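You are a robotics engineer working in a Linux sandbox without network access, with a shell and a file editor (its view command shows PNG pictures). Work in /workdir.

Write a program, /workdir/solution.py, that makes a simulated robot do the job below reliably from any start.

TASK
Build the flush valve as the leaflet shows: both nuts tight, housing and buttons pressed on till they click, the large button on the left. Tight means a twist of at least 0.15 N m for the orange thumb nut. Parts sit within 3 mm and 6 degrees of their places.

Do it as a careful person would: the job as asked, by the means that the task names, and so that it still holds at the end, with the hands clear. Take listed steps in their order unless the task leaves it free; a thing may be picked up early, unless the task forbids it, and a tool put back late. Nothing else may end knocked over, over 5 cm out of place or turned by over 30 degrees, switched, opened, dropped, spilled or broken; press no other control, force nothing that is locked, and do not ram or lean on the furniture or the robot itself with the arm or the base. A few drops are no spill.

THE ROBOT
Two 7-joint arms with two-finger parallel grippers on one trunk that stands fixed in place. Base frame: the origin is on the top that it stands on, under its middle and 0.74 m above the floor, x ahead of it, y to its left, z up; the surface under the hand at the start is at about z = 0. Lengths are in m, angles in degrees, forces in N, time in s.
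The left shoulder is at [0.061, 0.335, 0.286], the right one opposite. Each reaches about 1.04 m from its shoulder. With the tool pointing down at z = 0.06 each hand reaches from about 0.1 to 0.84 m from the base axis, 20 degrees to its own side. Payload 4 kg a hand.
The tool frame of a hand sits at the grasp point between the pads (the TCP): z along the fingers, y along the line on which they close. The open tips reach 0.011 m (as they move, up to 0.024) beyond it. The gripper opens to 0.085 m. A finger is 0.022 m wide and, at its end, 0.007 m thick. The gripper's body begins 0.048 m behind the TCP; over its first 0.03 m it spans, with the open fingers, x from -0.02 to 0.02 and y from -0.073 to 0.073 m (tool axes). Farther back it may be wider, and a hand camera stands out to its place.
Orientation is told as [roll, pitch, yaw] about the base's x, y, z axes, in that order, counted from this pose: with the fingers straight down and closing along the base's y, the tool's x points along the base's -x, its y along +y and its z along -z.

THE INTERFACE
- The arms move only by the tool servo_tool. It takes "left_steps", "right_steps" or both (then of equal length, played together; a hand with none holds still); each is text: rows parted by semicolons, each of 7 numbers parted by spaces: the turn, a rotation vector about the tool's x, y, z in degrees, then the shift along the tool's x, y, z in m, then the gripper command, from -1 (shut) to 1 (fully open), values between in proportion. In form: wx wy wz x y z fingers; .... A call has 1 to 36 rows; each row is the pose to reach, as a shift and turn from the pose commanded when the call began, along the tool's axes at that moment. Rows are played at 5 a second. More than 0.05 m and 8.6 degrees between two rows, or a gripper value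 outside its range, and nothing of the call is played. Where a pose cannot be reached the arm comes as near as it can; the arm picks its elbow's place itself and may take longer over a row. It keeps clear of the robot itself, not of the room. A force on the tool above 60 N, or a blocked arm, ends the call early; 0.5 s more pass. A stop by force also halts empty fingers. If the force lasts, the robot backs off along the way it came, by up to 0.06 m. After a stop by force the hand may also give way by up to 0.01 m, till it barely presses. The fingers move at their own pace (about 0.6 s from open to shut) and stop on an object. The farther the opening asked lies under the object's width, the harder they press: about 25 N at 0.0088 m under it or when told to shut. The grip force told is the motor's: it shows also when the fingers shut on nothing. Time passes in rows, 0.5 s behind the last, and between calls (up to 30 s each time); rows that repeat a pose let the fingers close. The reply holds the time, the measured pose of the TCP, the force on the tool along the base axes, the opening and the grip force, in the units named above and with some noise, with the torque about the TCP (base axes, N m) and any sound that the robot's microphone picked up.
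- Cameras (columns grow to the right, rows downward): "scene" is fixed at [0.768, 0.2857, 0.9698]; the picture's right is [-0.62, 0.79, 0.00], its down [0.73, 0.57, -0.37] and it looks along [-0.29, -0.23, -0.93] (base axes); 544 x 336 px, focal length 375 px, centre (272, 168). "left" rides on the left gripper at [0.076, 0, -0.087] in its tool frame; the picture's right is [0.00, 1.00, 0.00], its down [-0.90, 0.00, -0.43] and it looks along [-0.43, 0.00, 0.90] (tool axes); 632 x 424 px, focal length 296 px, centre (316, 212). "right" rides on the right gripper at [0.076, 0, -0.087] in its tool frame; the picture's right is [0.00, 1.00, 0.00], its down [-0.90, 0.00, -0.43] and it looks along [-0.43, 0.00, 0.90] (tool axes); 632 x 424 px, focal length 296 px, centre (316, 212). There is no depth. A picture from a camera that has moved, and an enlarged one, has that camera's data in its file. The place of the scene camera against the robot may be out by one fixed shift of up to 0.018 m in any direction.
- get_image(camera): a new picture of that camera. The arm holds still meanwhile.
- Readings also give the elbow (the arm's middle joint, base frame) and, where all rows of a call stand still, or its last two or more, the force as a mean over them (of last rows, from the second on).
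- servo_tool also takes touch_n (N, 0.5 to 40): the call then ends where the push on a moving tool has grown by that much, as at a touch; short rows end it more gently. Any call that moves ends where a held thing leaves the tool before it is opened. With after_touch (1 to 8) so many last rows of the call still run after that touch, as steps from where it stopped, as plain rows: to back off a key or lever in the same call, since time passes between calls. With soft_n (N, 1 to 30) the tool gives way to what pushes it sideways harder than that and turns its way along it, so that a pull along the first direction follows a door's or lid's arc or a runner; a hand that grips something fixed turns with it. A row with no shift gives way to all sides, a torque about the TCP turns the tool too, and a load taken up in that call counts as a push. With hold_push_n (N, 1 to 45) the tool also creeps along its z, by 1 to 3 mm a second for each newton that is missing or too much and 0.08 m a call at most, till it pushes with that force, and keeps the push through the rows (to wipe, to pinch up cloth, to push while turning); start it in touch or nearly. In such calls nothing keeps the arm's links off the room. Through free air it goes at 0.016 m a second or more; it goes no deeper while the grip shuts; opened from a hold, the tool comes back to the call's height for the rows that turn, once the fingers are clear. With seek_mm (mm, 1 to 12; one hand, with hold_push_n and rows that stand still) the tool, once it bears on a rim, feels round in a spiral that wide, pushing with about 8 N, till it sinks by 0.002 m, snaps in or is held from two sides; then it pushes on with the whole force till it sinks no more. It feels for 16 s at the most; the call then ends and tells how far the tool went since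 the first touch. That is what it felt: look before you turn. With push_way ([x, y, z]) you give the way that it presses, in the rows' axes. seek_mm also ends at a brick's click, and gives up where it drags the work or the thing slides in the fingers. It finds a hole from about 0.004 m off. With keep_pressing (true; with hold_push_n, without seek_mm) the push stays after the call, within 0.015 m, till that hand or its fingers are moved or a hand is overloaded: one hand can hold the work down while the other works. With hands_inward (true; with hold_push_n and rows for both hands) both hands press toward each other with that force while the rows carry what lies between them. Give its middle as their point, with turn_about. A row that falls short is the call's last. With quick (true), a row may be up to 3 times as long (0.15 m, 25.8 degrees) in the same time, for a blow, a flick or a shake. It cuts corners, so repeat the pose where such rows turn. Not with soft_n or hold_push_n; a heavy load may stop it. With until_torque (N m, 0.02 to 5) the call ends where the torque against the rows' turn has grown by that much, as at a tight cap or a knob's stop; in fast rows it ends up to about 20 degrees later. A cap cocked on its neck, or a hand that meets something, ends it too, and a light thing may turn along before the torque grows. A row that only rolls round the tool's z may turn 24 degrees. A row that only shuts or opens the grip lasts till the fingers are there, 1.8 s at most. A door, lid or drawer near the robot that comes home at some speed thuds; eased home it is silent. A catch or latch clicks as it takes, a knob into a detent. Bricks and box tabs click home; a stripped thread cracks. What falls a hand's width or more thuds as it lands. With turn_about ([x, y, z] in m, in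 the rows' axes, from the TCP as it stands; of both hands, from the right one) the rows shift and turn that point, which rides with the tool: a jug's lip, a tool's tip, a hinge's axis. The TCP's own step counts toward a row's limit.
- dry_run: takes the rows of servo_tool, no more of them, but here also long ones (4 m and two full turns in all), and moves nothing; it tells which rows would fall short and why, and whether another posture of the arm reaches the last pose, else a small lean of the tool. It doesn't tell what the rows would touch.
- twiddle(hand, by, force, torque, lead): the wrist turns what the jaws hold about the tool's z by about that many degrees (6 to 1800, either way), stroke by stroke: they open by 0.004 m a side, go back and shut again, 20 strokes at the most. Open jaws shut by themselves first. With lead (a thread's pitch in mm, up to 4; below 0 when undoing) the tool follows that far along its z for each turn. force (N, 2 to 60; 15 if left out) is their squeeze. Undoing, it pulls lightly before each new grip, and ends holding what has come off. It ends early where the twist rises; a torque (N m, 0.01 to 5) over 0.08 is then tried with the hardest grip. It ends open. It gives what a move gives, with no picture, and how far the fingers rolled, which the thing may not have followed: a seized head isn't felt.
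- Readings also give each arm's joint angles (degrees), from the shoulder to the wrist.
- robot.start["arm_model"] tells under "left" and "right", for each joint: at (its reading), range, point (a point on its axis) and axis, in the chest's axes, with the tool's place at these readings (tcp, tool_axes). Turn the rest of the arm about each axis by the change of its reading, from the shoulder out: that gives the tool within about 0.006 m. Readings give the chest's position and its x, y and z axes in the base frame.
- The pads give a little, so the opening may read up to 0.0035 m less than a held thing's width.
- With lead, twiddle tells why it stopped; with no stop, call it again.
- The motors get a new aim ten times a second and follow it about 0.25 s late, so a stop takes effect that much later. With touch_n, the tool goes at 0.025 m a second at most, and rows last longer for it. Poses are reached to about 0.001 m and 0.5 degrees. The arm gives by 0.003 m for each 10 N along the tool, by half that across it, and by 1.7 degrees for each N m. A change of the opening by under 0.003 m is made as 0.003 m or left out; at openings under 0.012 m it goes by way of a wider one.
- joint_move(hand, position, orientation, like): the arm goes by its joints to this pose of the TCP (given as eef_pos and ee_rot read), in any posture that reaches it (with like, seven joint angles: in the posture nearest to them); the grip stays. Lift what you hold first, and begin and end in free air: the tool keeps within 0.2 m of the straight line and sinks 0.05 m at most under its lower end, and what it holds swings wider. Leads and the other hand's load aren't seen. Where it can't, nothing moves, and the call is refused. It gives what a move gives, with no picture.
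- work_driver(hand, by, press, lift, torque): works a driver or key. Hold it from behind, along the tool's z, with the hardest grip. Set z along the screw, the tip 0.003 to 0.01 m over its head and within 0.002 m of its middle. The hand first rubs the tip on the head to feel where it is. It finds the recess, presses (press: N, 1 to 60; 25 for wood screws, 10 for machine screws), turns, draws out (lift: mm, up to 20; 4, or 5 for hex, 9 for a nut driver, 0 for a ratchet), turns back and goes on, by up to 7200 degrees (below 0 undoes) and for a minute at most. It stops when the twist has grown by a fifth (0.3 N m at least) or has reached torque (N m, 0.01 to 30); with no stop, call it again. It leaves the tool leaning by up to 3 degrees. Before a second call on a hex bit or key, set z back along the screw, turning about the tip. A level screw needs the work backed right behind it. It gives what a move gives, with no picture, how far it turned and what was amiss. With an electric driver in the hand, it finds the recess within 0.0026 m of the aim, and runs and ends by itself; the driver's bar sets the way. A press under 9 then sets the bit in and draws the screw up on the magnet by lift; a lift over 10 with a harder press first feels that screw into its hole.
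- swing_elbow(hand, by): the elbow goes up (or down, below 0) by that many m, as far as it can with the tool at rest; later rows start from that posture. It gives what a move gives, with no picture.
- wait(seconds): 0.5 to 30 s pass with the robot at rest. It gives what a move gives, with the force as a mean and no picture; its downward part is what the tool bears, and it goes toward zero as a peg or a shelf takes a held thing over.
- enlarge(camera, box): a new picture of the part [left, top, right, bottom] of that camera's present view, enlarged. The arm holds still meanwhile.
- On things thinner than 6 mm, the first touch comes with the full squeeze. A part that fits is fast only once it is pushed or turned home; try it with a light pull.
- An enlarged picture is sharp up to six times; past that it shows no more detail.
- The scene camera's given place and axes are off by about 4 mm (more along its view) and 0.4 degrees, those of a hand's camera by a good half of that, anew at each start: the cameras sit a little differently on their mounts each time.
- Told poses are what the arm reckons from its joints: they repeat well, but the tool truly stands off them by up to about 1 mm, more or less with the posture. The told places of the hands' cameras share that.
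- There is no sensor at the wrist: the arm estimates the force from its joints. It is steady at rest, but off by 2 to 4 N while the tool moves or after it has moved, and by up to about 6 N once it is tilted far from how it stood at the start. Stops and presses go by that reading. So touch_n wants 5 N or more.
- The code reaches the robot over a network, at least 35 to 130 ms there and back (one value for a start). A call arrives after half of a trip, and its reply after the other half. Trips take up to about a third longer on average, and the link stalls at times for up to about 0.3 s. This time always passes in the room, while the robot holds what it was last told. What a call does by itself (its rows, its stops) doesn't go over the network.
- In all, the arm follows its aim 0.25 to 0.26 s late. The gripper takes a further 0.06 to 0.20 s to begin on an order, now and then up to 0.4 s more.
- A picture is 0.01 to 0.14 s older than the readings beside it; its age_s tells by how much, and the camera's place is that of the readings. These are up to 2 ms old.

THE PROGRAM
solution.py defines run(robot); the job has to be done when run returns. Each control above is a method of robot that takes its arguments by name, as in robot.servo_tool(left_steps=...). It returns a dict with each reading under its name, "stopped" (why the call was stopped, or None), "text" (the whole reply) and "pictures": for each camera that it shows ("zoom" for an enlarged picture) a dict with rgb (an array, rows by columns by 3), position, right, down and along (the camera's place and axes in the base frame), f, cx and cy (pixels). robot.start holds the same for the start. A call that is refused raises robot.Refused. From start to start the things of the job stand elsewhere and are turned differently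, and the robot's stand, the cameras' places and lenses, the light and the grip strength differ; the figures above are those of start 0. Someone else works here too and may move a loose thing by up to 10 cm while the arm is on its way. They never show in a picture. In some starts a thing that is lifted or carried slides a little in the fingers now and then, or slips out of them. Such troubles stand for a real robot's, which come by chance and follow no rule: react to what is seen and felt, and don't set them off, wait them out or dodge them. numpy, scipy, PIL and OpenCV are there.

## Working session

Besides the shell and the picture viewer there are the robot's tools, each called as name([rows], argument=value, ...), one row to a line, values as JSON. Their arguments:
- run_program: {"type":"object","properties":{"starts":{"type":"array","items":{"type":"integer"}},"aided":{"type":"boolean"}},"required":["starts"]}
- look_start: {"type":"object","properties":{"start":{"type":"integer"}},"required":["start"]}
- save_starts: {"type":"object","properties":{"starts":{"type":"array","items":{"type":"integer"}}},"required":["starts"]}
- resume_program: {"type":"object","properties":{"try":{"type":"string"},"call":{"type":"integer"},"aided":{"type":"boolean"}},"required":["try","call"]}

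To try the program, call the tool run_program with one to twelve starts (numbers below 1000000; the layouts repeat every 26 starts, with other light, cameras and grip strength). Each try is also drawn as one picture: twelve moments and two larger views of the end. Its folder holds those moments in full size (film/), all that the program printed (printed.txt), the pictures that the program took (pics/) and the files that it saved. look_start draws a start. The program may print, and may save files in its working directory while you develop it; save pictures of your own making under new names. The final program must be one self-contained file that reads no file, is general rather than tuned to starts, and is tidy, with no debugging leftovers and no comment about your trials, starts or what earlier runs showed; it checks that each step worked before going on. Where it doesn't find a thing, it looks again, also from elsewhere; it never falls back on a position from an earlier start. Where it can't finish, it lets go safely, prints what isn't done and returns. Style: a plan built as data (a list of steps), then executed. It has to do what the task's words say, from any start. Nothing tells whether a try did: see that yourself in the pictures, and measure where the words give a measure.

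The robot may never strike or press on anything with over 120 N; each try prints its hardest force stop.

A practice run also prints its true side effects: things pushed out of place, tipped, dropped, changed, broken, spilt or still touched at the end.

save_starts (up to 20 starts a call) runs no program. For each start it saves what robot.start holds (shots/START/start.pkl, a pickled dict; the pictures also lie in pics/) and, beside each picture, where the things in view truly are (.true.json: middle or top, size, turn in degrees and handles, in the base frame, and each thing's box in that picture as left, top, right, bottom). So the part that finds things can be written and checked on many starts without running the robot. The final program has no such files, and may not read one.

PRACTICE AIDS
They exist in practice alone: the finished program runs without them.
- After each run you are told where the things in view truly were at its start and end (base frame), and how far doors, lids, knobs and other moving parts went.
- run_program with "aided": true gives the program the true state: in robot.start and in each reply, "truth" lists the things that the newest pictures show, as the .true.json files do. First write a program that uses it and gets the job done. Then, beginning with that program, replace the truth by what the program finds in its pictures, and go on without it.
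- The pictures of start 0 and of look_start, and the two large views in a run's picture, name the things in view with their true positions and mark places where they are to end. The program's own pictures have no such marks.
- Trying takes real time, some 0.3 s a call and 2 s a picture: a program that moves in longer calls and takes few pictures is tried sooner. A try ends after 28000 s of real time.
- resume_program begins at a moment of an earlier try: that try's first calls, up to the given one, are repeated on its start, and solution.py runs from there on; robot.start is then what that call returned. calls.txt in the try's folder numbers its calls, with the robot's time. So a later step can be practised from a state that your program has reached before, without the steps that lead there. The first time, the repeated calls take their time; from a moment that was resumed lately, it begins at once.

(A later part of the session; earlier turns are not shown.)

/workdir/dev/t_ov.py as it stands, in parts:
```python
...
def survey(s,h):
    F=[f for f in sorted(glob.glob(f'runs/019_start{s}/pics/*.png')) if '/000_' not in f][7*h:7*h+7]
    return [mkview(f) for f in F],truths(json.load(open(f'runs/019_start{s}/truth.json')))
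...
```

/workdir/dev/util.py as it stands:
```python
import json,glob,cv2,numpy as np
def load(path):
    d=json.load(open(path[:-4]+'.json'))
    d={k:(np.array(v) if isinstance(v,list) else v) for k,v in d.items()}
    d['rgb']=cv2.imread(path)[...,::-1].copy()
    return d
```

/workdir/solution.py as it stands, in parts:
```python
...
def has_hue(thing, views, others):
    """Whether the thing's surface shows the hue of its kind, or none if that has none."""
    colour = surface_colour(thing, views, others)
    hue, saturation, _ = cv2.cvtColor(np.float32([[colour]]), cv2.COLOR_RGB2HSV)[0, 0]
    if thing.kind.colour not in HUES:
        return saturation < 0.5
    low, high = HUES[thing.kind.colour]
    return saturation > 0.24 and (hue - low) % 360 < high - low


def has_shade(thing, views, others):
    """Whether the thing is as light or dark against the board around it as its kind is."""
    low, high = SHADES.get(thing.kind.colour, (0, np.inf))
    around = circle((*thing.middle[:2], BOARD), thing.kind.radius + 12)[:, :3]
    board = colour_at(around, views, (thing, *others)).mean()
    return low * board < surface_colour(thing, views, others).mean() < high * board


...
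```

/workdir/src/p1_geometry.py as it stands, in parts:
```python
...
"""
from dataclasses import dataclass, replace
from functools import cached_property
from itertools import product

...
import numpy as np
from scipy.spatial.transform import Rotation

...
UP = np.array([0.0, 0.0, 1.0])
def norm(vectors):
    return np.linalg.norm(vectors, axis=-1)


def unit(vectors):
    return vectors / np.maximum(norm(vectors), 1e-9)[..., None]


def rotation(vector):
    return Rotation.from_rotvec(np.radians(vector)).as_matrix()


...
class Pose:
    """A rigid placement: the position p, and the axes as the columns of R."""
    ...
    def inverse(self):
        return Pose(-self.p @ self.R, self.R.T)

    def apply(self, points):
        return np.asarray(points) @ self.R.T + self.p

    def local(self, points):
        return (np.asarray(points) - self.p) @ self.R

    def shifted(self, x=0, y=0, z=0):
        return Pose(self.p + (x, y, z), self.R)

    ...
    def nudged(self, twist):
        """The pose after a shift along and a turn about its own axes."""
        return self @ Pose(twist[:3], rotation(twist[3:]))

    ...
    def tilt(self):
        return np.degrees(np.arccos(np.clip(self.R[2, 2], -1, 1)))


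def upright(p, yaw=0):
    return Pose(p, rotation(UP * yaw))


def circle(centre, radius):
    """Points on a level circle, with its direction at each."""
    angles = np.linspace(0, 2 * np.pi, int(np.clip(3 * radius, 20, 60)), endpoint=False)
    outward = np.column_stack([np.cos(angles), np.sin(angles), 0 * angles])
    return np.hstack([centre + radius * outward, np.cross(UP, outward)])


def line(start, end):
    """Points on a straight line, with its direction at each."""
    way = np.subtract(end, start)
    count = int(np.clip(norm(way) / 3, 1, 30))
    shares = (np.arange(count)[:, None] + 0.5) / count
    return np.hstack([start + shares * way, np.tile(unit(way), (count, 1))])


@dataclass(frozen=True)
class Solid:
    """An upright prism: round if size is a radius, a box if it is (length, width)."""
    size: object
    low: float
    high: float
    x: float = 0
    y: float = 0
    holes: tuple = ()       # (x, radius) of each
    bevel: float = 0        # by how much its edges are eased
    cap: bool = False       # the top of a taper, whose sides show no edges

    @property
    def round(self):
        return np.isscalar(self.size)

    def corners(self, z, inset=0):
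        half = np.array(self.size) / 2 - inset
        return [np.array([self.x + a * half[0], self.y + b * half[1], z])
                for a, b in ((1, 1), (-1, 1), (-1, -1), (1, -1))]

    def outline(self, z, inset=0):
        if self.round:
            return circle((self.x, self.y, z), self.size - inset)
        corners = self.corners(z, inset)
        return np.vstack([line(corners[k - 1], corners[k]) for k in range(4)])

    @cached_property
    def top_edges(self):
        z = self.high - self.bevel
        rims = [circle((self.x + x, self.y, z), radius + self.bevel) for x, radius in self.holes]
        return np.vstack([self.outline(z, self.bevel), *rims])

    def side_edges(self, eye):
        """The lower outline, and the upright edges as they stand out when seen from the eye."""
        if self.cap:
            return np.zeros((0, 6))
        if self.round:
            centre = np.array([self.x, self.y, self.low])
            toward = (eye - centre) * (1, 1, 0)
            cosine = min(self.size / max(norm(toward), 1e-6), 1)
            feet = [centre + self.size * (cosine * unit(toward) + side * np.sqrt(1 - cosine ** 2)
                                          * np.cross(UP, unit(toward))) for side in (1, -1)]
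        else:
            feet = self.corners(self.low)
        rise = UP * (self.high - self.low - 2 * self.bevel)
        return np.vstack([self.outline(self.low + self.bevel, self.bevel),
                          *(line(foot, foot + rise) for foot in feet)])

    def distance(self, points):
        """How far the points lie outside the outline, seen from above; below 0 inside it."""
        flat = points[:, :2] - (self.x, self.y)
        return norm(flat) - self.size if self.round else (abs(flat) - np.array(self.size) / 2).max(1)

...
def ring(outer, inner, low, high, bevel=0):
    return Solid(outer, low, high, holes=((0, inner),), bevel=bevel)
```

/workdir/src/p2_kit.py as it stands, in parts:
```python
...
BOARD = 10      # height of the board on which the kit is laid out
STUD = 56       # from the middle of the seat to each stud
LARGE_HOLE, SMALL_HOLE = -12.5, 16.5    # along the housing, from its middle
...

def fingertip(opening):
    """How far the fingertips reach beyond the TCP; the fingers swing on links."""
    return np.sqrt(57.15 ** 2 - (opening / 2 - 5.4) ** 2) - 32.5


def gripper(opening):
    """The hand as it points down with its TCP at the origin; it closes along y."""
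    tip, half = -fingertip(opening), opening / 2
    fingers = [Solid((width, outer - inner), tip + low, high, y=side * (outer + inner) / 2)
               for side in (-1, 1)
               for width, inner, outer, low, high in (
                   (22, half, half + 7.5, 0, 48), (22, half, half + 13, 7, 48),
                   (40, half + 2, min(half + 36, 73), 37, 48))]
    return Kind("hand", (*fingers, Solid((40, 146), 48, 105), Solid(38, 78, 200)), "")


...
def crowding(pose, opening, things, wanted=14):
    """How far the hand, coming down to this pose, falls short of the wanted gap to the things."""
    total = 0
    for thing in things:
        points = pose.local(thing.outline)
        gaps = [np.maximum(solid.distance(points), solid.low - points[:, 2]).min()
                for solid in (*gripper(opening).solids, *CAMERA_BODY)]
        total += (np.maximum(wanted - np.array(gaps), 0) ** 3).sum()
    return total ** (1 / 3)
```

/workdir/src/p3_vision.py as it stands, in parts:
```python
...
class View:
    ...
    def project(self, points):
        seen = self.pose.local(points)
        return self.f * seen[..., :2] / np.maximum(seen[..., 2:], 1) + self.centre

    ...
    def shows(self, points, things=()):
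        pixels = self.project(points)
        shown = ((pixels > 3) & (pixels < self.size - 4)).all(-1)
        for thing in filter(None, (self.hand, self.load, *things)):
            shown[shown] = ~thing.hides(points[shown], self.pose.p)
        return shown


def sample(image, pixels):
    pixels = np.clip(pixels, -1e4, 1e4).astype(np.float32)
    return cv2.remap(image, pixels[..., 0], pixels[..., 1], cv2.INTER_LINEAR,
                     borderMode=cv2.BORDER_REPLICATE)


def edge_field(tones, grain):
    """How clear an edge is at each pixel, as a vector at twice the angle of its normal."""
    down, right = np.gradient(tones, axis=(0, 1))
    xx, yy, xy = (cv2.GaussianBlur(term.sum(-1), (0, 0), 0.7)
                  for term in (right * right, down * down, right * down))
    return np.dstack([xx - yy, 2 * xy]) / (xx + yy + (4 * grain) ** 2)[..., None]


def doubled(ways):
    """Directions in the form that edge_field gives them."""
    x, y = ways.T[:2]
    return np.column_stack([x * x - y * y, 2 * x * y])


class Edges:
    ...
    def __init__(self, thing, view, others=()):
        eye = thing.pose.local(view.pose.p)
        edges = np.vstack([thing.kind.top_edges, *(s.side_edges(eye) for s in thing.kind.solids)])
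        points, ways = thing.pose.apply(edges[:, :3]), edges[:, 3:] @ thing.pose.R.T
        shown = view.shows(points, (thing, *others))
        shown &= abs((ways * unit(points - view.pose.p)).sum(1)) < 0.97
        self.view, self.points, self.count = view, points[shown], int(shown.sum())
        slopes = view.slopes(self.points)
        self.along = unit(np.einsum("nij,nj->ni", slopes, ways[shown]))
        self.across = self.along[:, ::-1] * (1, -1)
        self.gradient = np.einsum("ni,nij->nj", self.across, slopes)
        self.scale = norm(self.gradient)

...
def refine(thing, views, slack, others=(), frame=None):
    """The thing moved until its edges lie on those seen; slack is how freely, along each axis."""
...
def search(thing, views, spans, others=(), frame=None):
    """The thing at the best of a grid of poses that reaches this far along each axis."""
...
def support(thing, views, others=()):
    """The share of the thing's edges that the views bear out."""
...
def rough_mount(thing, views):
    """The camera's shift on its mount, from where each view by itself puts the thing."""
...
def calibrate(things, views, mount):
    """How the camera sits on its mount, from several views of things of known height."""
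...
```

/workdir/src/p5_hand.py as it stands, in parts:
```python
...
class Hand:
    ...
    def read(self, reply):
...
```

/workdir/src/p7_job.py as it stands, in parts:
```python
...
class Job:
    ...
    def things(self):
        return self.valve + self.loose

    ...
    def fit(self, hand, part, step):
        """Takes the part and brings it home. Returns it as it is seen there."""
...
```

```bash
cd /workdir && cp -r src dev/src_v1 && python3 - <<'E'
def sub(f,a,b):
    s=open(f).read(); assert s.count(a)==1,(f,a,s.count(a)); open(f,'w').write(s.replace(a,b))
f='src/p1_geometry.py'
sub(f,"from itertools import product","from itertools import combinations, product")
sub(f,"from scipy.spatial.transform import Rotation","from scipy.fft import fft2, ifft2\nfrom scipy.spatial.transform import Rotation")
sub(f,"from dataclasses import dataclass, replace","from dataclasses import dataclass")
sub(f,'''def upright(p, yaw=0):
    return Pose(p, rotation(UP * yaw))
''','''def upright(p, yaw=0):
    return Pose(p, rotation(UP * yaw))


def pitched(angle):
    return Pose(R=rotation([0, angle, 0]))
''')
sub(f,'''    @cached_property
    def top_edges(self):
        z = self.high - self.bevel
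        rims = [circle((self.x + x, self.y, z), radius + self.bevel) for x, radius in self.holes]
        return np.vstack([self.outline(z, self.bevel), *rims])

    def side_edges(self, eye):
        """The lower outline, and the upright edges as they stand out when seen from the eye."""
        if self.cap:
''','''    @cached_property
    def rims(self):
        """The edges of its two ends."""
        ends = [self.high - self.bevel] + [self.low + self.bevel] * (not self.cap)
        holes = [circle((self.x + x, self.y, z), radius + self.bevel)
                 for z in ends for x, radius in self.holes]
        return np.vstack([self.outline(z, self.bevel) for z in ends] + holes)

    def flanks(self, eye):
        """The upright edges, as they stand out when seen from the eye."""
        if self.cap:
''')
sub(f,'''        return np.vstack([self.outline(self.low + self.bevel, self.bevel),
                          *(line(foot, foot + rise) for foot in feet)])''','''        return np.vstack([line(foot, foot + rise) for foot in feet])''')

f='src/p2_kit.py'
s=open(f).read()
a=s.index("@dataclass(frozen=True)\nclass Kind"); b=s.index("def fingertip")
s=s[:a]+'''@dataclass(frozen=True)
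class Kind:
    """A sort of part. Its solids stand on the origin; x runs along its length."""
    name: str
    solids: tuple
    colour: str = ""
    period: float = 0       # the turn after which it looks the same; 0 if it is round
    rests: float = BOARD    # height of its foot where it is laid out
    tilts: tuple = (0,)     # at which it can lie on a level top
    width: float = 0        # between the fingers
    tips: float = 0         # height of the fingertips over its foot
    aside: float = 0        # from its axis to the grip

    @cached_property
    def height(self):
        return max(solid.high for solid in self.solids)

    @cached_property
    def rims(self):
        return np.vstack([solid.rims for solid in self.solids])

    @cached_property
    def radius(self):
        return norm(self.rims[:, :2]).max()

    @property
    def reversible(self):
        return len(self.solids) == 1


SEAT = Kind("valve seat", (
    Solid((170, 110), 0, 13.2, bevel=0.6),
    Solid(34.2, 13.2, 39, bevel=0.3),
    ring(16.2, 13.3, 39, 45.3, 0.2),
    *(solid for x in (-STUD, STUD) for solid in (
        Solid(7.2, 31, 88, x, bevel=0.3), Solid(4, 88, 176.5, x), Solid(3, 176.5, 178, x, cap=True))),
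), period=180)
SEAL = Kind("seal", (ring(26, 17, 0, 7, 0.4),), "red", rests=BOARD + 8, width=12.5, tips=2.5, aside=19.5)
TUBE = Kind("overflow tube", (
    Solid(14.5, 21, 143.5), Solid(12.7, 143.5, 149, holes=((0, 11.5),), cap=True),
    Solid(25.8, 17, 21, bevel=0.3), Solid(12.5, 0, 17, bevel=0.3),
), "grey", tilts=(0, 95), width=29, tips=115)
BLUE_FLOAT = Kind("large float", (ring(27, 15.25, 0, 30, 0.3),), "blue", tilts=(0, 90), width=54, tips=11)
GREEN_FLOAT = Kind("small float", (ring(22, 15.25, 0, 24, 0.3),), "green", tilts=(0, 90), width=44, tips=6)
BRIDGE_PLATE = Solid((136, 44), 0, 8, holes=((-STUD, 4.8), (0, 15.3), (STUD, 4.8)))
GUIDE_BRIDGE = Kind("guide bridge", (BRIDGE_PLATE,), "yellow", period=180, rests=BOARD + 8,
                    width=44, tips=-5)
TOP_BRIDGE = Kind("top bridge", (BRIDGE_PLATE, ring(19, 15.4, 8, 24, 0.3)), "black", period=180,
                  rests=BOARD + 8, tilts=(0, 170), width=44, tips=-5)
SLEEVE = Kind("spacer sleeve", (ring(9, 4.6, 0, 60, 0.3),), "white", tilts=(0, 90), width=18, tips=36)
NUT = Kind("thumb nut", (ring(13, 4.3, 4, 16, 0.3), ring(8, 4.3, 0, 4, 0.3)), "orange",
           tilts=(0, 90, 180), width=27, tips=3)
HOUSING = Kind("button housing", (
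    Solid((60, 46), 18, 28, holes=((LARGE_HOLE, 12.7), (SMALL_HOLE, 9.2))), Solid(22, 0, 18),
), "white", period=360, tilts=(0, 110, 180), width=46, tips=10)
LARGE_BUTTON = Kind("large button", (Solid(12, 0, 20.4), Solid(10.5, 20.4, 22, cap=True)),
                    tilts=(0, 90, 180), width=24, tips=10)
SMALL_BUTTON = Kind("small button", (Solid(8.5, 0, 20.4), Solid(7, 20.4, 22, cap=True)),
                    tilts=(0, 90, 180), width=17, tips=10)


@dataclass(eq=False)
class Thing:
    kind: Kind
    pose: Pose

    @property
    def middle(self):
        return self.pose.apply(UP * self.kind.height / 2)

    @property
    def hull(self):
        return self.pose.apply(self.kind.rims[:, :3])

    def moved(self, frame, twist):
        """The thing after a shift along and a turn about the axes of this frame."""
        return Thing(self.kind, frame.nudged(twist) @ frame.inverse() @ self.pose)

    def flipped(self):
        return Thing(self.kind, self.pose @ Pose(UP * self.kind.height) @ pitched(180))

    def edges(self, eye):
        """Points on its edges as they would stand out from the eye, and the edges' directions."""
        eye = self.pose.local(eye)
        edges = np.vstack([self.kind.rims, *(solid.flanks(eye) for solid in self.kind.solids)])
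        return self.pose.apply(edges[:, :3]), edges[:, 3:] @ self.pose.R.T

    def hides(self, points, eye):
        points, eye = self.pose.local(points), self.pose.local(eye)
        return np.any([solid.hides(points, eye) for solid in self.kind.solids], axis=0)


'''+s[b:]
s=s.replace('''Solid(38, 78, 200)), "")''','''Solid(38, 78, 200)))''').replace("pose.local(thing.outline)","pose.local(thing.hull)")
open(f,'w').write(s)

f='src/p3_vision.py'
sub(f,'''        eye = thing.pose.local(view.pose.p)
        edges = np.vstack([thing.kind.top_edges, *(s.side_edges(eye) for s in thing.kind.solids)])
        points, ways = thing.pose.apply(edges[:, :3]), edges[:, 3:] @ thing.pose.R.T
''','''        points, ways = thing.edges(view.pose.p)
''')
E
cat > src/p4_find.py <<'E'
# ---------------------------------------------------------------- finding the parts

HUES = {"red": (-15, 15), "orange": (15, 39), "yellow": (39, 72), "green": (98, 165),
        "blue": (190, 245)}
SHADES = {"black": (0, 0.85), "grey": (0.3, 1.4), "white": (0.9, np.inf)}
CELL = 1.5
SQUARE = np.mgrid[-240:240:CELL, -240:240:CELL].transpose(1, 2, 0)


def colour_at(points, views, things):
    seen = [sample(view.rgb, view.project(points)[None])[0][view.shows(points, things)]
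            for view in views]
    return np.median(np.vstack(seen), axis=0) if sum(map(len, seen)) else np.full(3, 128.0)


def surface_colour(thing, views, others):
    solid = thing.kind.solids[0]
    skin = np.vstack([solid.outline(solid.low, 2.5), solid.outline(solid.high, 2.5),
                      solid.outline((solid.low + solid.high) / 2)])
    return colour_at(thing.pose.apply(skin[:, :3]), views, (thing, *others))


def has_hue(thing, views, others):
    """Whether the thing's surface shows the hue of its kind, or none if that has none."""
    colour = surface_colour(thing, views, others)
    hue, saturation, _ = cv2.cvtColor(np.float32([[colour]]), cv2.COLOR_RGB2HSV)[0, 0]
    if thing.kind.colour not in HUES:
        return saturation < 0.5
    low, high = HUES[thing.kind.colour]
    return saturation > 0.24 and (hue - low) % 360 < high - low


def has_shade(thing, views, others):
    """Whether the thing is as light or dark against the board around it as its kind is."""
    low, high = SHADES.get(thing.kind.colour, (0, np.inf))
    around = circle((*thing.middle[:2], BOARD), thing.kind.radius + 12)[:, :3]
    board = colour_at(around, views, (thing, *others)).mean()
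    return low * board < surface_colour(thing, views, others).mean() < high * board


def is_there(thing, views, others, enough=0.45):
    return support(thing, views, others) > enough and has_hue(thing, views, others)


def is_apart(thing, others):
    """Whether the thing's middle lies clear of the other things."""
    for other in others:
        point = other.pose.local(thing.middle[None])
        if any(solid.distance(point)[0] < 4 and solid.low - 2 < point[0, 2] < solid.high + 2
               for solid in other.kind.solids):
            return False
    return True


def resting(kind, tilt, yaw):
    """A thing that rests on the origin."""
    thing = Thing(kind, upright((0, 0, 0), yaw) @ pitched(tilt))
    return Thing(kind, thing.pose.shifted(*-thing.middle[:2], -thing.hull[:, 2].min()))


def stencils(thing):
    """The spectra of the thing's level edges as seen from above, for its chief heights."""
    eye = thing.middle + 200 * UP
    points, ways = thing.edges(eye)
    shown = ~thing.hides(points, eye) & (abs(ways[:, 2]) < 0.6)
    points, ways = points[shown], unit(ways[shown, :2])
    layers = np.rint(points[:, 2] / 6)
    for layer in sorted(set(layers), key=lambda layer: -(layers == layer).sum())[:3]:
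        own, stencil = layers == layer, np.zeros(SQUARE.shape[:2], np.complex64)
        np.add.at(stencil, tuple(np.rint(points[own, :2].T / CELL).astype(int)),
                  doubled(ways[own]) @ (1, -1j) / len(points))
        yield points[own, 2].mean(), fft2(stencil).conj()


class Overview:
    """What several views show of the square of the table around a point."""

    def __init__(self, views, centre):
        self.views, self.grid, self.spectra = views, SQUARE + centre[:2], {}

    def spectrum(self, height):
        """Of the edges that the views agree on at about this height, seen from above."""
        height = 2 * round(height / 2)
        if height not in self.spectra:
            points = np.dstack([self.grid, np.full(SQUARE.shape[:2], height)])
            total, weight = 0, 0.3
            for view in self.views:
                pixels = view.project(points)
                free = sample(view.open_view, pixels / 4)[..., None]
                total += free * edge_field(sample(view.tones, pixels), 1.5 * view.grain)
                weight += free
            field = cv2.GaussianBlur(total / weight, (0, 0), 0.6)
            self.spectra[height] = fft2(np.complex64(field @ (1, 1j)))
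        return self.spectra[height]

    def guesses(self, kind, levels, tilt=0, count=30):
        """The things of this kind and tilt, resting at one of these heights, that match best."""
        span = kind.period if tilt in (0, 180) else 360
        yaws = np.arange(0, span or 1, 200 / norm(resting(kind, tilt, 0).hull[:, :2]).max())
        best, choice = np.full(SQUARE.shape[:2], -np.inf), np.zeros(SQUARE.shape)
        for yaw in yaws:
            layers = list(stencils(resting(kind, tilt, yaw)))
            for level in levels:
                score = ifft2(sum(self.spectrum(level + z) * stencil for z, stencil in layers)).real
                choice[score > best] = yaw, level
                best = np.maximum(best, score)
        peaks = np.argwhere(best >= cv2.dilate(best, np.ones((13, 13))))
        for i, j in peaks[np.argsort(-best[tuple(peaks.T)])[:count]]:
            yaw, level = choice[i, j]
            yield Thing(kind, resting(kind, tilt, yaw).pose.shifted(*self.grid[i, j], level))

    def likely(self, kind, levels, others, tilt=0):
        """The three best guesses that stand apart from the other things and have the right colour."""
        return [thing for thing in self.guesses(kind, levels, tilt)
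                if is_apart(thing, others) and has_hue(thing, self.views, others)
                and has_shade(thing, self.views, others)][:3]

    def ranked(self, things, others):
        """Those of the things that the views bear out, the best first."""
        return sorted((thing for thing in things if is_apart(thing, others)
                       and is_there(thing, self.views, others, 0.3)),
                      key=lambda thing: -support(thing, self.views, others))

    def standing(self, kind, others=()):
        """The matches for a part that stands as it was laid out."""
        return self.ranked([locate(thing, self.views, others)
                            for thing in self.likely(kind, [kind.rests], others)], others)

    def strays(self, kind, levels, others):
        """The matches for a part that may lie in any way."""
        return self.ranked([polish(thing, self.views, others) for tilt in kind.tilts
                            for thing in self.likely(kind, levels, others, tilt)], others)


def locate(thing, views, others=(), span=3):
    """The thing fitted to the views by sliding it over what it rests on, within the span."""
    frame, turns = Pose(thing.middle), bool(thing.kind.period or thing.pose.tilt > 4)
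    if span:
        thing = search(thing, views, (span, span, 0, 0, 0, turns * min(1.5 * span, 15)), others, frame)
    return refine(thing, views, (3, 3, 0, 0, 0, 2 * turns), others, frame)


def polish(thing, views, others):
    """The thing fitted to the views, free to rise and to tilt."""
    spans = np.array([6, 6, 8, 16, 16, 10 * bool(thing.kind.period)])
    for share in (1, 0.35):
        thing = search(thing, views, share * spans, others, Pose(thing.middle, thing.pose.R))
    return refine(thing, views, 0.3 * spans, others, Pose(thing.middle, thing.pose.R))


def steadied(part):
    """The part without the slight tilt and the slight height over its rest that a fit leaves."""
    kind, pose = part.kind, part.pose
    if pose.tilt < 4:
        z = next((level for level in (0, BOARD, kind.rests) if abs(level - pose.p[2]) < 2.5), pose.p[2])
        return Thing(kind, upright((*part.middle[:2], z), pose.yaw if kind.period else 0))
    if kind.period:
        return part
    return Thing(kind, upright(pose.p, np.degrees(np.arctan2(pose.R[1, 2], pose.R[0, 2])))
                 @ pitched(pose.tilt))


E
cat > src/p6_plan.py <<'E'
# ---------------------------------------------------------------- the plan

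@dataclass(frozen=True, eq=False)
class Step:
    """One part to fit. Heights are over the board, and those of the part are of its foot."""
    kind: Kind
    action: str         # the method of Job that brings it home
    host: Kind          # what it goes onto
    entry: float        # the height at which it meets that
    home: float         # the height at which it belongs
    x: float = 0        # along the host
    lead_in: float = 8  # how far below the entry it is surely on
    floor: float = 135  # the TCP can go no lower; from there the part slides by itself


# The seat's x runs from left to right for someone who faces the leaflet.
PLAN = [
    Step(SEAL, "slide_on", SEAT, entry=45.3, home=40, floor=70.7),
    Step(TUBE, "slide_on", SEAT, entry=45.3, home=29),
    Step(BLUE_FLOAT, "slide_on", TUBE, entry=178, home=51),
    Step(GUIDE_BRIDGE, "slide_on", SEAT, entry=178, home=88),
    Step(SLEEVE, "slide_on", SEAT, entry=178, home=96, x=-STUD),
    Step(SLEEVE, "slide_on", SEAT, entry=178, home=96, x=STUD),
    Step(GREEN_FLOAT, "slide_on", TUBE, entry=178, home=96),
    Step(TOP_BRIDGE, "slide_on", SEAT, entry=178, home=156),
    Step(NUT, "screw_on", SEAT, entry=178, home=164, x=STUD, lead_in=4),
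    Step(NUT, "screw_on", SEAT, entry=178, home=164, x=-STUD, lead_in=4),
    Step(HOUSING, "press_on", TOP_BRIDGE, entry=180, home=164, lead_in=5),
    Step(LARGE_BUTTON, "press_on", HOUSING, entry=192, home=185, x=LARGE_HOLE, lead_in=3),
    Step(SMALL_BUTTON, "press_on", HOUSING, entry=192, home=185, x=SMALL_HOLE, lead_in=3),
]
TIGHT = 0.28            # N m, with a margin over the 0.15 that is asked
THREAD_PITCH = 1.25
PRESSES = (16, 22, 28)  # N, tried in turn till the part clicks
ATTEMPTS = 10           # for each step


E
cat > /tmp/t.py <<'E'
exec(open('dev/t_ov.py').read())
import time
for s in (40,41,42,43,44,45,46,47):
  for h in (0,1):
    V,T=survey(s,h); side=1-2*h; t0=time.time()
    seat=Overview(V[:1],np.array([470,0])).standing(SEAT)
    ts=[t for t in T if t.kind is SEAT][0]
    seat=Thing(SEAT,upright(seat[0].pose.p,seat[0].pose.yaw%180)); m=calibrate([seat],V[:4],rough_mount(seat,V[:4]))
    for v in V: v.pose=v.told@m
    O=Overview(V[4:],seat.pose.p+(0,190*side,0)); parts=[]; out=[]
    for t in sorted([t for t in T if t.kind is not SEAT and (t.middle-ts.middle)[1]*side>0],key=lambda t:-t.kind.radius):
        c=O.standing(t.kind,[seat]+parts)
        if c: parts.append(c[0]); e=min(norm(c[0].middle-u.middle) for u in T if u.kind is t.kind); out.append(f'{support(c[0],O.views,[seat]):.2f}'+(f'!{t.kind.name}{e:.0f}' if e>3 else '')+(f'/{support(c[1],O.views,[seat]):.2f}' if len(c)>1 else ''))
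        else: out.append('MISS '+t.kind.name)
    print(s,h,(seat.pose.p-ts.pose.p)[:2],*out,f'{time.time()-t0:.1f}s')
E
python3 /tmp/t.py
```

```text
40 0 [0.88 0.08] 0.64 0.74/0.31 0.80 0.59/0.54 0.54 0.46 0.48/0.31 8.1s
40 1 [ 0.4  -0.14] 0.84 0.90 0.84 0.72 0.76/0.76 0.76 5.8s
41 0 [0.63 0.3 ] 0.73 0.73/0.32 0.85 0.64/0.58 0.58 0.53 0.55/0.33 6.7s
41 1 [0.02 0.64] 0.75 0.87 0.85 0.59 0.64/0.63 0.63 5.7s
42 0 [-0.07 -0.01] 0.70 0.71 0.83 0.68/0.62 0.62 0.52/0.30 0.42/0.35 7.4s
42 1 [-0.08 -0.21] 0.79 0.89 0.86 0.65 0.74/0.74 0.74 8.1s
43 0 [-0.24  0.54] 0.69 0.76 0.85 0.65/0.56 0.56 0.52 0.47/0.31 9.5s
43 1 [-1.57 -0.05] 0.71 0.80 0.74 0.57 0.62/0.61 0.61 5.5s
44 0 [-0.3  0.1] 0.75 0.74 0.86 0.63/0.57 0.57 0.55 0.50/0.34 6.7s
44 1 [ 0.22 -0.23] 0.81 0.90 0.86 0.71 0.76/0.72 0.72 5.9s
45 0 [-0.36  0.23] 0.71 0.74 0.86 0.63/0.56 0.56 0.49 0.40 9.2s
45 1 [-0.48 -0.12] 0.85 0.89 0.85 0.68 0.78/0.77 0.77 8.8s
46 0 [-0.92 -0.24] 0.69 0.76 0.85 0.59/0.54 0.54 0.46 0.48/0.31 8.0s
46 1 [-0.3  -0.07] 0.82 0.90 0.87 0.68 0.73/0.68 0.68 5.5s
47 0 [ 0.12 -0.21] 0.64 0.73/0.31 0.72 0.63/0.59 0.59 0.50 0.48/0.34 6.8s
47 1 [-0.12 -0.03] 0.80 0.89 0.85 0.65 0.72/0.71 0.71 5.4s
```

```bash
cd /workdir; ls -la src dev; wc -l src/*; cat dev/build.sh; cat src/p1*; cat src/p2*
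```

```text
dev:
total 100
drwxr-xr-x 3 agent agent 4096 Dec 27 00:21 .
drwxr-xr-x 8 agent agent 4096 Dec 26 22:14 ..
-rw-r--r-- 1 agent agent 1436 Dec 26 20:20 base.py
-rw-r--r-- 1 agent agent  232 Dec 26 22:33 build.sh
-rw-r--r-- 1 agent agent 1640 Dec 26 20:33 core0.py
-rw-r--r-- 1 agent agent 4428 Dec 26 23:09 debug.py
-rw-r--r-- 1 agent agent 1430 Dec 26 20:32 geo.py
-rw-r--r-- 1 agent agent 3538 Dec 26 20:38 geo2.py
-rw-r--r-- 1 agent agent 2344 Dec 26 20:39 geo3.py
-rw-r--r-- 1 agent agent 3190 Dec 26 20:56 hand0.py
-rw-r--r-- 1 agent agent  782 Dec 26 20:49 hm.py
-rw-r--r-- 1 agent agent  449 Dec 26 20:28 m.py
-rw-r--r-- 1 agent agent 2778 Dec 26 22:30 m19.pkl
-rw-r--r-- 1 agent agent  442 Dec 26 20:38 mounts.pkl
-rw-r--r-- 1 agent agent  844 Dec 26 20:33 prof.py
drwxr-xr-x 2 agent agent 4096 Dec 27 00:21 src_v1
-rw-r--r-- 1 agent agent 1789 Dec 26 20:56 t1.py
-rw-r--r-- 1 agent agent  947 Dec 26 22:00 t2.py
-rw-r--r-- 1 agent agent 2748 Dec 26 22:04 t3.py
-rw-r--r-- 1 agent agent  938 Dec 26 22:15 t4.py
-rw-r--r-- 1 agent agent 2629 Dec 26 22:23 t_dims.py
-rw-r--r-- 1 agent agent 2547 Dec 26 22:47 t_ov.py
-rw-r--r-- 1 agent agent  224 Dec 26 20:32 util.py
-rw-r--r-- 1 agent agent 2192 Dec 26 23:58 x_side.py

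src:
total 76
drwxr-xr-x 2 agent agent  4096 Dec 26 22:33 .
drwxr-xr-x 8 agent agent  4096 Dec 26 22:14 ..
-rw-r--r-- 1 agent agent  6723 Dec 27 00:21 p1_geometry.py
-rw-r--r-- 1 agent agent  5704 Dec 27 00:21 p2_kit.py
-rw-r--r-- 1 agent agent 10098 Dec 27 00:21 p3_vision.py
-rw-r--r-- 1 agent agent  7751 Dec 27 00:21 p4_find.py
-rw-r--r-- 1 agent agent  6984 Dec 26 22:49 p5_hand.py
-rw-r--r-- 1 agent agent  1837 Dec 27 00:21 p6_plan.py
-rw-r--r-- 1 agent agent 17475 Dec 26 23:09 p7_job.py
  189 src/p1_geometry.py
  131 src/p2_kit.py
  202 src/p3_vision.py
  162 src/p4_find.py
  154 src/p5_hand.py
   37 src/p6_plan.py
  380 src/p7_job.py
 1255 total
cd /workdir; cat src/p[1-7]_*.py > solution.py; [ "$1" = final ] || cat dev/debug.py >> solution.py; (cd /tmp; python3 -c "import sys; sys.path.insert(0,'/workdir'); import solution"; rm -rf /workdir/__pycache__); wc -l solution.py
"""Builds the flush valve as its leaflet shows.

Lengths are in millimetres and angles in degrees, except where the robot is spoken to. The parts
are found by matching the edges of their known shapes in the pictures of the hand cameras.
"""
from dataclasses import dataclass
from functools import cached_property
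from itertools import combinations, product

import cv2
import numpy as np
from scipy.fft import fft2, ifft2
from scipy.spatial.transform import Rotation


class Setback(Exception):
    """Something did not work out; the step may be tried again."""


# ---------------------------------------------------------------- geometry

UP = np.array([0.0, 0.0, 1.0])


def norm(vectors):
    return np.linalg.norm(vectors, axis=-1)


def unit(vectors):
    return vectors / np.maximum(norm(vectors), 1e-9)[..., None]


def rotation(vector):
    return Rotation.from_rotvec(np.radians(vector)).as_matrix()


def rotation_vector(matrix):
    return np.degrees(Rotation.from_matrix(matrix).as_rotvec())


def wrapped(angle, period=360):
    return (angle + period / 2) % period - period / 2


class Pose:
    """A rigid placement: the position p, and the axes as the columns of R."""

    def __init__(self, p=(0, 0, 0), R=np.eye(3)):
        self.p, self.R = np.array(p, float), np.array(R, float)

    def __matmul__(self, other):
        axes = self.R @ other.R
        return Pose(self.apply(other.p), 1.5 * axes - 0.5 * axes @ axes.T @ axes)   # kept orthonormal

    def inverse(self):
        return Pose(-self.p @ self.R, self.R.T)

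    def apply(self, points):
        return np.asarray(points) @ self.R.T + self.p

    def local(self, points):
        return (np.asarray(points) - self.p) @ self.R

    def shifted(self, x=0, y=0, z=0):
        return Pose(self.p + (x, y, z), self.R)

    def at_height(self, z):
        return Pose((*self.p[:2], z), self.R)

    def nudged(self, twist):
        """The pose after a shift along and a turn about its own axes."""
        return self @ Pose(twist[:3], rotation(twist[3:]))

    def twist_to(self, other):
        return np.concatenate([self.local(other.p), rotation_vector(self.R.T @ other.R)])

    @property
    def yaw(self):
        return np.degrees(np.arctan2(-self.R[0, 1], self.R[1, 1]))

    @property
    def tilt(self):
        return np.degrees(np.arccos(np.clip(self.R[2, 2], -1, 1)))


def upright(p, yaw=0):
    return Pose(p, rotation(UP * yaw))


def pitched(angle):
    return Pose(R=rotation([0, angle, 0]))


def circle(centre, radius):
    """Points on a level circle, with its direction at each."""
    angles = np.linspace(0, 2 * np.pi, int(np.clip(3 * radius, 20, 60)), endpoint=False)
    outward = np.column_stack([np.cos(angles), np.sin(angles), 0 * angles])
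    return np.hstack([centre + radius * outward, np.cross(UP, outward)])


def line(start, end):
    """Points on a straight line, with its direction at each."""
    way = np.subtract(end, start)
    count = int(np.clip(norm(way) / 3, 1, 30))
    shares = (np.arange(count)[:, None] + 0.5) / count
    return np.hstack([start + shares * way, np.tile(unit(way), (count, 1))])


@dataclass(frozen=True)
class Solid:
    """An upright prism: round if size is a radius, a box if it is (length, width)."""
    size: object
    low: float
    high: float
    x: float = 0
    y: float = 0
    holes: tuple = ()       # (x, radius) of each
    bevel: float = 0        # by how much its edges are eased
    cap: bool = False       # the top of a taper, whose sides show no edges

    @property
    def round(self):
        return np.isscalar(self.size)

    def corners(self, z, inset=0):
        half = np.array(self.size) / 2 - inset
        return [np.array([self.x + a * half[0], self.y + b * half[1], z])
                for a, b in ((1, 1), (-1, 1), (-1, -1), (1, -1))]

    def outline(self, z, inset=0):
        if self.round:
            return circle((self.x, self.y, z), self.size - inset)
        corners = self.corners(z, inset)
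        return np.vstack([line(corners[k - 1], corners[k]) for k in range(4)])

    @cached_property
    def rims(self):
        """The edges of its two ends."""
        ends = [self.high - self.bevel] + [self.low + self.bevel] * (not self.cap)
        holes = [circle((self.x + x, self.y, z), radius + self.bevel)
                 for z in ends for x, radius in self.holes]
        return np.vstack([self.outline(z, self.bevel) for z in ends] + holes)

    def flanks(self, eye):
        """The upright edges, as they stand out when seen from the eye."""
        if self.cap:
            return np.zeros((0, 6))
        if self.round:
            centre = np.array([self.x, self.y, self.low])
            toward = (eye - centre) * (1, 1, 0)
            cosine = min(self.size / max(norm(toward), 1e-6), 1)
            feet = [centre + self.size * (cosine * unit(toward) + side * np.sqrt(1 - cosine ** 2)
                                          * np.cross(UP, unit(toward))) for side in (1, -1)]
        else:
            feet = self.corners(self.low)
        rise = UP * (self.high - self.low - 2 * self.bevel)
        return np.vstack([line(foot, foot + rise) for foot in feet])

    def distance(self, points):
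        """How far the points lie outside the outline, seen from above; below 0 inside it."""
        flat = points[:, :2] - (self.x, self.y)
        return norm(flat) - self.size if self.round else (abs(flat) - np.array(self.size) / 2).max(1)

    def hides(self, points, eye):
        """Whether the solid stands between each of the points and the eye."""
        skin = 0.15 + self.bevel
        start = points - (self.x, self.y, (self.low + self.high) / 2)
        way = eye - points + 1e-7
        footprint = (2 * self.size,) * 2 if self.round else self.size
        half = np.array([*footprint, self.high - self.low]) / 2 - skin
        bounds = np.sort([(-half - start) / way, (half - start) / way], axis=0)
        enter, leave = np.maximum(bounds[0].max(1), 0), np.minimum(bounds[1].min(1), 1)
        start, way = start[:, :2], way[:, :2]
        if self.round:
            nearest = -(start * way).sum(1) / norm(way) ** 2
            miss = norm(start + nearest[:, None] * way)
            chord = np.sqrt(np.maximum(half[0] ** 2 - miss ** 2, 0)) / norm(way)
            enter, leave = np.maximum(enter, nearest - chord), np.minimum(leave, nearest + chord)
        hidden = leave > enter
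        for x, radius in self.holes:
            ends = [norm(start + share[:, None] * way - (x, 0)) for share in (enter, leave)]
            hidden &= np.maximum(*ends) > radius + skin
        return hidden


def ring(outer, inner, low, high, bevel=0):
    return Solid(outer, low, high, holes=((0, inner),), bevel=bevel)


# ---------------------------------------------------------------- the kit

BOARD = 10      # height of the board on which the kit is laid out
STUD = 56       # from the middle of the seat to each stud
LARGE_HOLE, SMALL_HOLE = -12.5, 16.5    # along the housing, from its middle


@dataclass(frozen=True)
class Kind:
    """A sort of part. Its solids stand on the origin; x runs along its length."""
    name: str
    solids: tuple
    colour: str = ""
    period: float = 0       # the turn after which it looks the same; 0 if it is round
    rests: float = BOARD    # height of its foot where it is laid out
    tilts: tuple = (0,)     # at which it can lie on a level top
    width: float = 0        # between the fingers
    tips: float = 0         # height of the fingertips over its foot
    aside: float = 0        # from its axis to the grip

    @cached_property
    def height(self):
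        return max(solid.high for solid in self.solids)

    @cached_property
    def rims(self):
        return np.vstack([solid.rims for solid in self.solids])

    @cached_property
    def radius(self):
        return norm(self.rims[:, :2]).max()

    @property
    def reversible(self):
        return len(self.solids) == 1


SEAT = Kind("valve seat", (
    Solid((170, 110), 0, 13.2, bevel=0.6),
    Solid(34.2, 13.2, 39, bevel=0.3),
    ring(16.2, 13.3, 39, 45.3, 0.2),
    *(solid for x in (-STUD, STUD) for solid in (
        Solid(7.2, 31, 88, x, bevel=0.3), Solid(4, 88, 176.5, x), Solid(3, 176.5, 178, x, cap=True))),
), period=180)
SEAL = Kind("seal", (ring(26, 17, 0, 7, 0.4),), "red", rests=BOARD + 8, width=12.5, tips=2.5, aside=19.5)
TUBE = Kind("overflow tube", (
    Solid(14.5, 21, 143.5), Solid(12.7, 143.5, 149, holes=((0, 11.5),), cap=True),
    Solid(25.8, 17, 21, bevel=0.3), Solid(12.5, 0, 17, bevel=0.3),
), "grey", tilts=(0, 95), width=29, tips=115)
BLUE_FLOAT = Kind("large float", (ring(27, 15.25, 0, 30, 0.3),), "blue", tilts=(0, 90), width=54, tips=11)
GREEN_FLOAT = Kind("small float", (ring(22, 15.25, 0, 24, 0.3),), "green", tilts=(0, 90), width=44, tips=6)
BRIDGE_PLATE = Solid((136, 44), 0, 8, holes=((-STUD, 4.8), (0, 15.3), (STUD, 4.8)))
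GUIDE_BRIDGE = Kind("guide bridge", (BRIDGE_PLATE,), "yellow", period=180, rests=BOARD + 8,
                    width=44, tips=-5)
TOP_BRIDGE = Kind("top bridge", (BRIDGE_PLATE, ring(19, 15.4, 8, 24, 0.3)), "black", period=180,
                  rests=BOARD + 8, tilts=(0, 170), width=44, tips=-5)
SLEEVE = Kind("spacer sleeve", (ring(9, 4.6, 0, 60, 0.3),), "white", tilts=(0, 90), width=18, tips=36)
NUT = Kind("thumb nut", (ring(13, 4.3, 4, 16, 0.3), ring(8, 4.3, 0, 4, 0.3)), "orange",
           tilts=(0, 90, 180), width=27, tips=3)
HOUSING = Kind("button housing", (
    Solid((60, 46), 18, 28, holes=((LARGE_HOLE, 12.7), (SMALL_HOLE, 9.2))), Solid(22, 0, 18),
), "white", period=360, tilts=(0, 110, 180), width=46, tips=10)
LARGE_BUTTON = Kind("large button", (Solid(12, 0, 20.4), Solid(10.5, 20.4, 22, cap=True)),
                    tilts=(0, 90, 180), width=24, tips=10)
SMALL_BUTTON = Kind("small button", (Solid(8.5, 0, 20.4), Solid(7, 20.4, 22, cap=True)),
                    tilts=(0, 90, 180), width=17, tips=10)


@dataclass(eq=False)
class Thing:
    kind: Kind
    pose: Pose

    @property
    def middle(self):
        return self.pose.apply(UP * self.kind.height / 2)

    @property
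    def hull(self):
        return self.pose.apply(self.kind.rims[:, :3])

    def moved(self, frame, twist):
        """The thing after a shift along and a turn about the axes of this frame."""
        return Thing(self.kind, frame.nudged(twist) @ frame.inverse() @ self.pose)

    def flipped(self):
        return Thing(self.kind, self.pose @ Pose(UP * self.kind.height) @ pitched(180))

    def edges(self, eye):
        """Points on its edges as they would stand out from the eye, and the edges' directions."""
        eye = self.pose.local(eye)
        edges = np.vstack([self.kind.rims, *(solid.flanks(eye) for solid in self.kind.solids)])
        return self.pose.apply(edges[:, :3]), edges[:, 3:] @ self.pose.R.T

    def hides(self, points, eye):
        points, eye = self.pose.local(points), self.pose.local(eye)
        return np.any([solid.hides(points, eye) for solid in self.kind.solids], axis=0)


def fingertip(opening):
    """How far the fingertips reach beyond the TCP; the fingers swing on links."""
    return np.sqrt(57.15 ** 2 - (opening / 2 - 5.4) ** 2) - 32.5


def gripper(opening):
    """The hand as it points down with its TCP at the origin; it closes along y."""
    tip, half = -fingertip(opening), opening / 2
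    fingers = [Solid((width, outer - inner), tip + low, high, y=side * (outer + inner) / 2)
               for side in (-1, 1)
               for width, inner, outer, low, high in (
                   (22, half, half + 7.5, 0, 48), (22, half, half + 13, 7, 48),
                   (40, half + 2, min(half + 36, 73), 37, 48))]
    return Kind("hand", (*fingers, Solid((40, 146), 48, 105), Solid(38, 78, 200)))


CAMERA_BODY = (Solid((36, 26), 84, 200, -83), Solid((40, 26), 102, 200, -52),
               Solid((26, 26), 86, 200, 43), Solid((42, 92), 135, 200, -60))
CAMERA_PLACE = np.array([-76, 0, 87])


def crowding(pose, opening, things, wanted=14):
    """How far the hand, coming down to this pose, falls short of the wanted gap to the things."""
    total = 0
    for thing in things:
        points = pose.local(thing.hull)
        gaps = [np.maximum(solid.distance(points), solid.low - points[:, 2]).min()
                for solid in (*gripper(opening).solids, *CAMERA_BODY)]
        total += (np.maximum(wanted - np.array(gaps), 0) ** 3).sum()
    return total ** (1 / 3)
```

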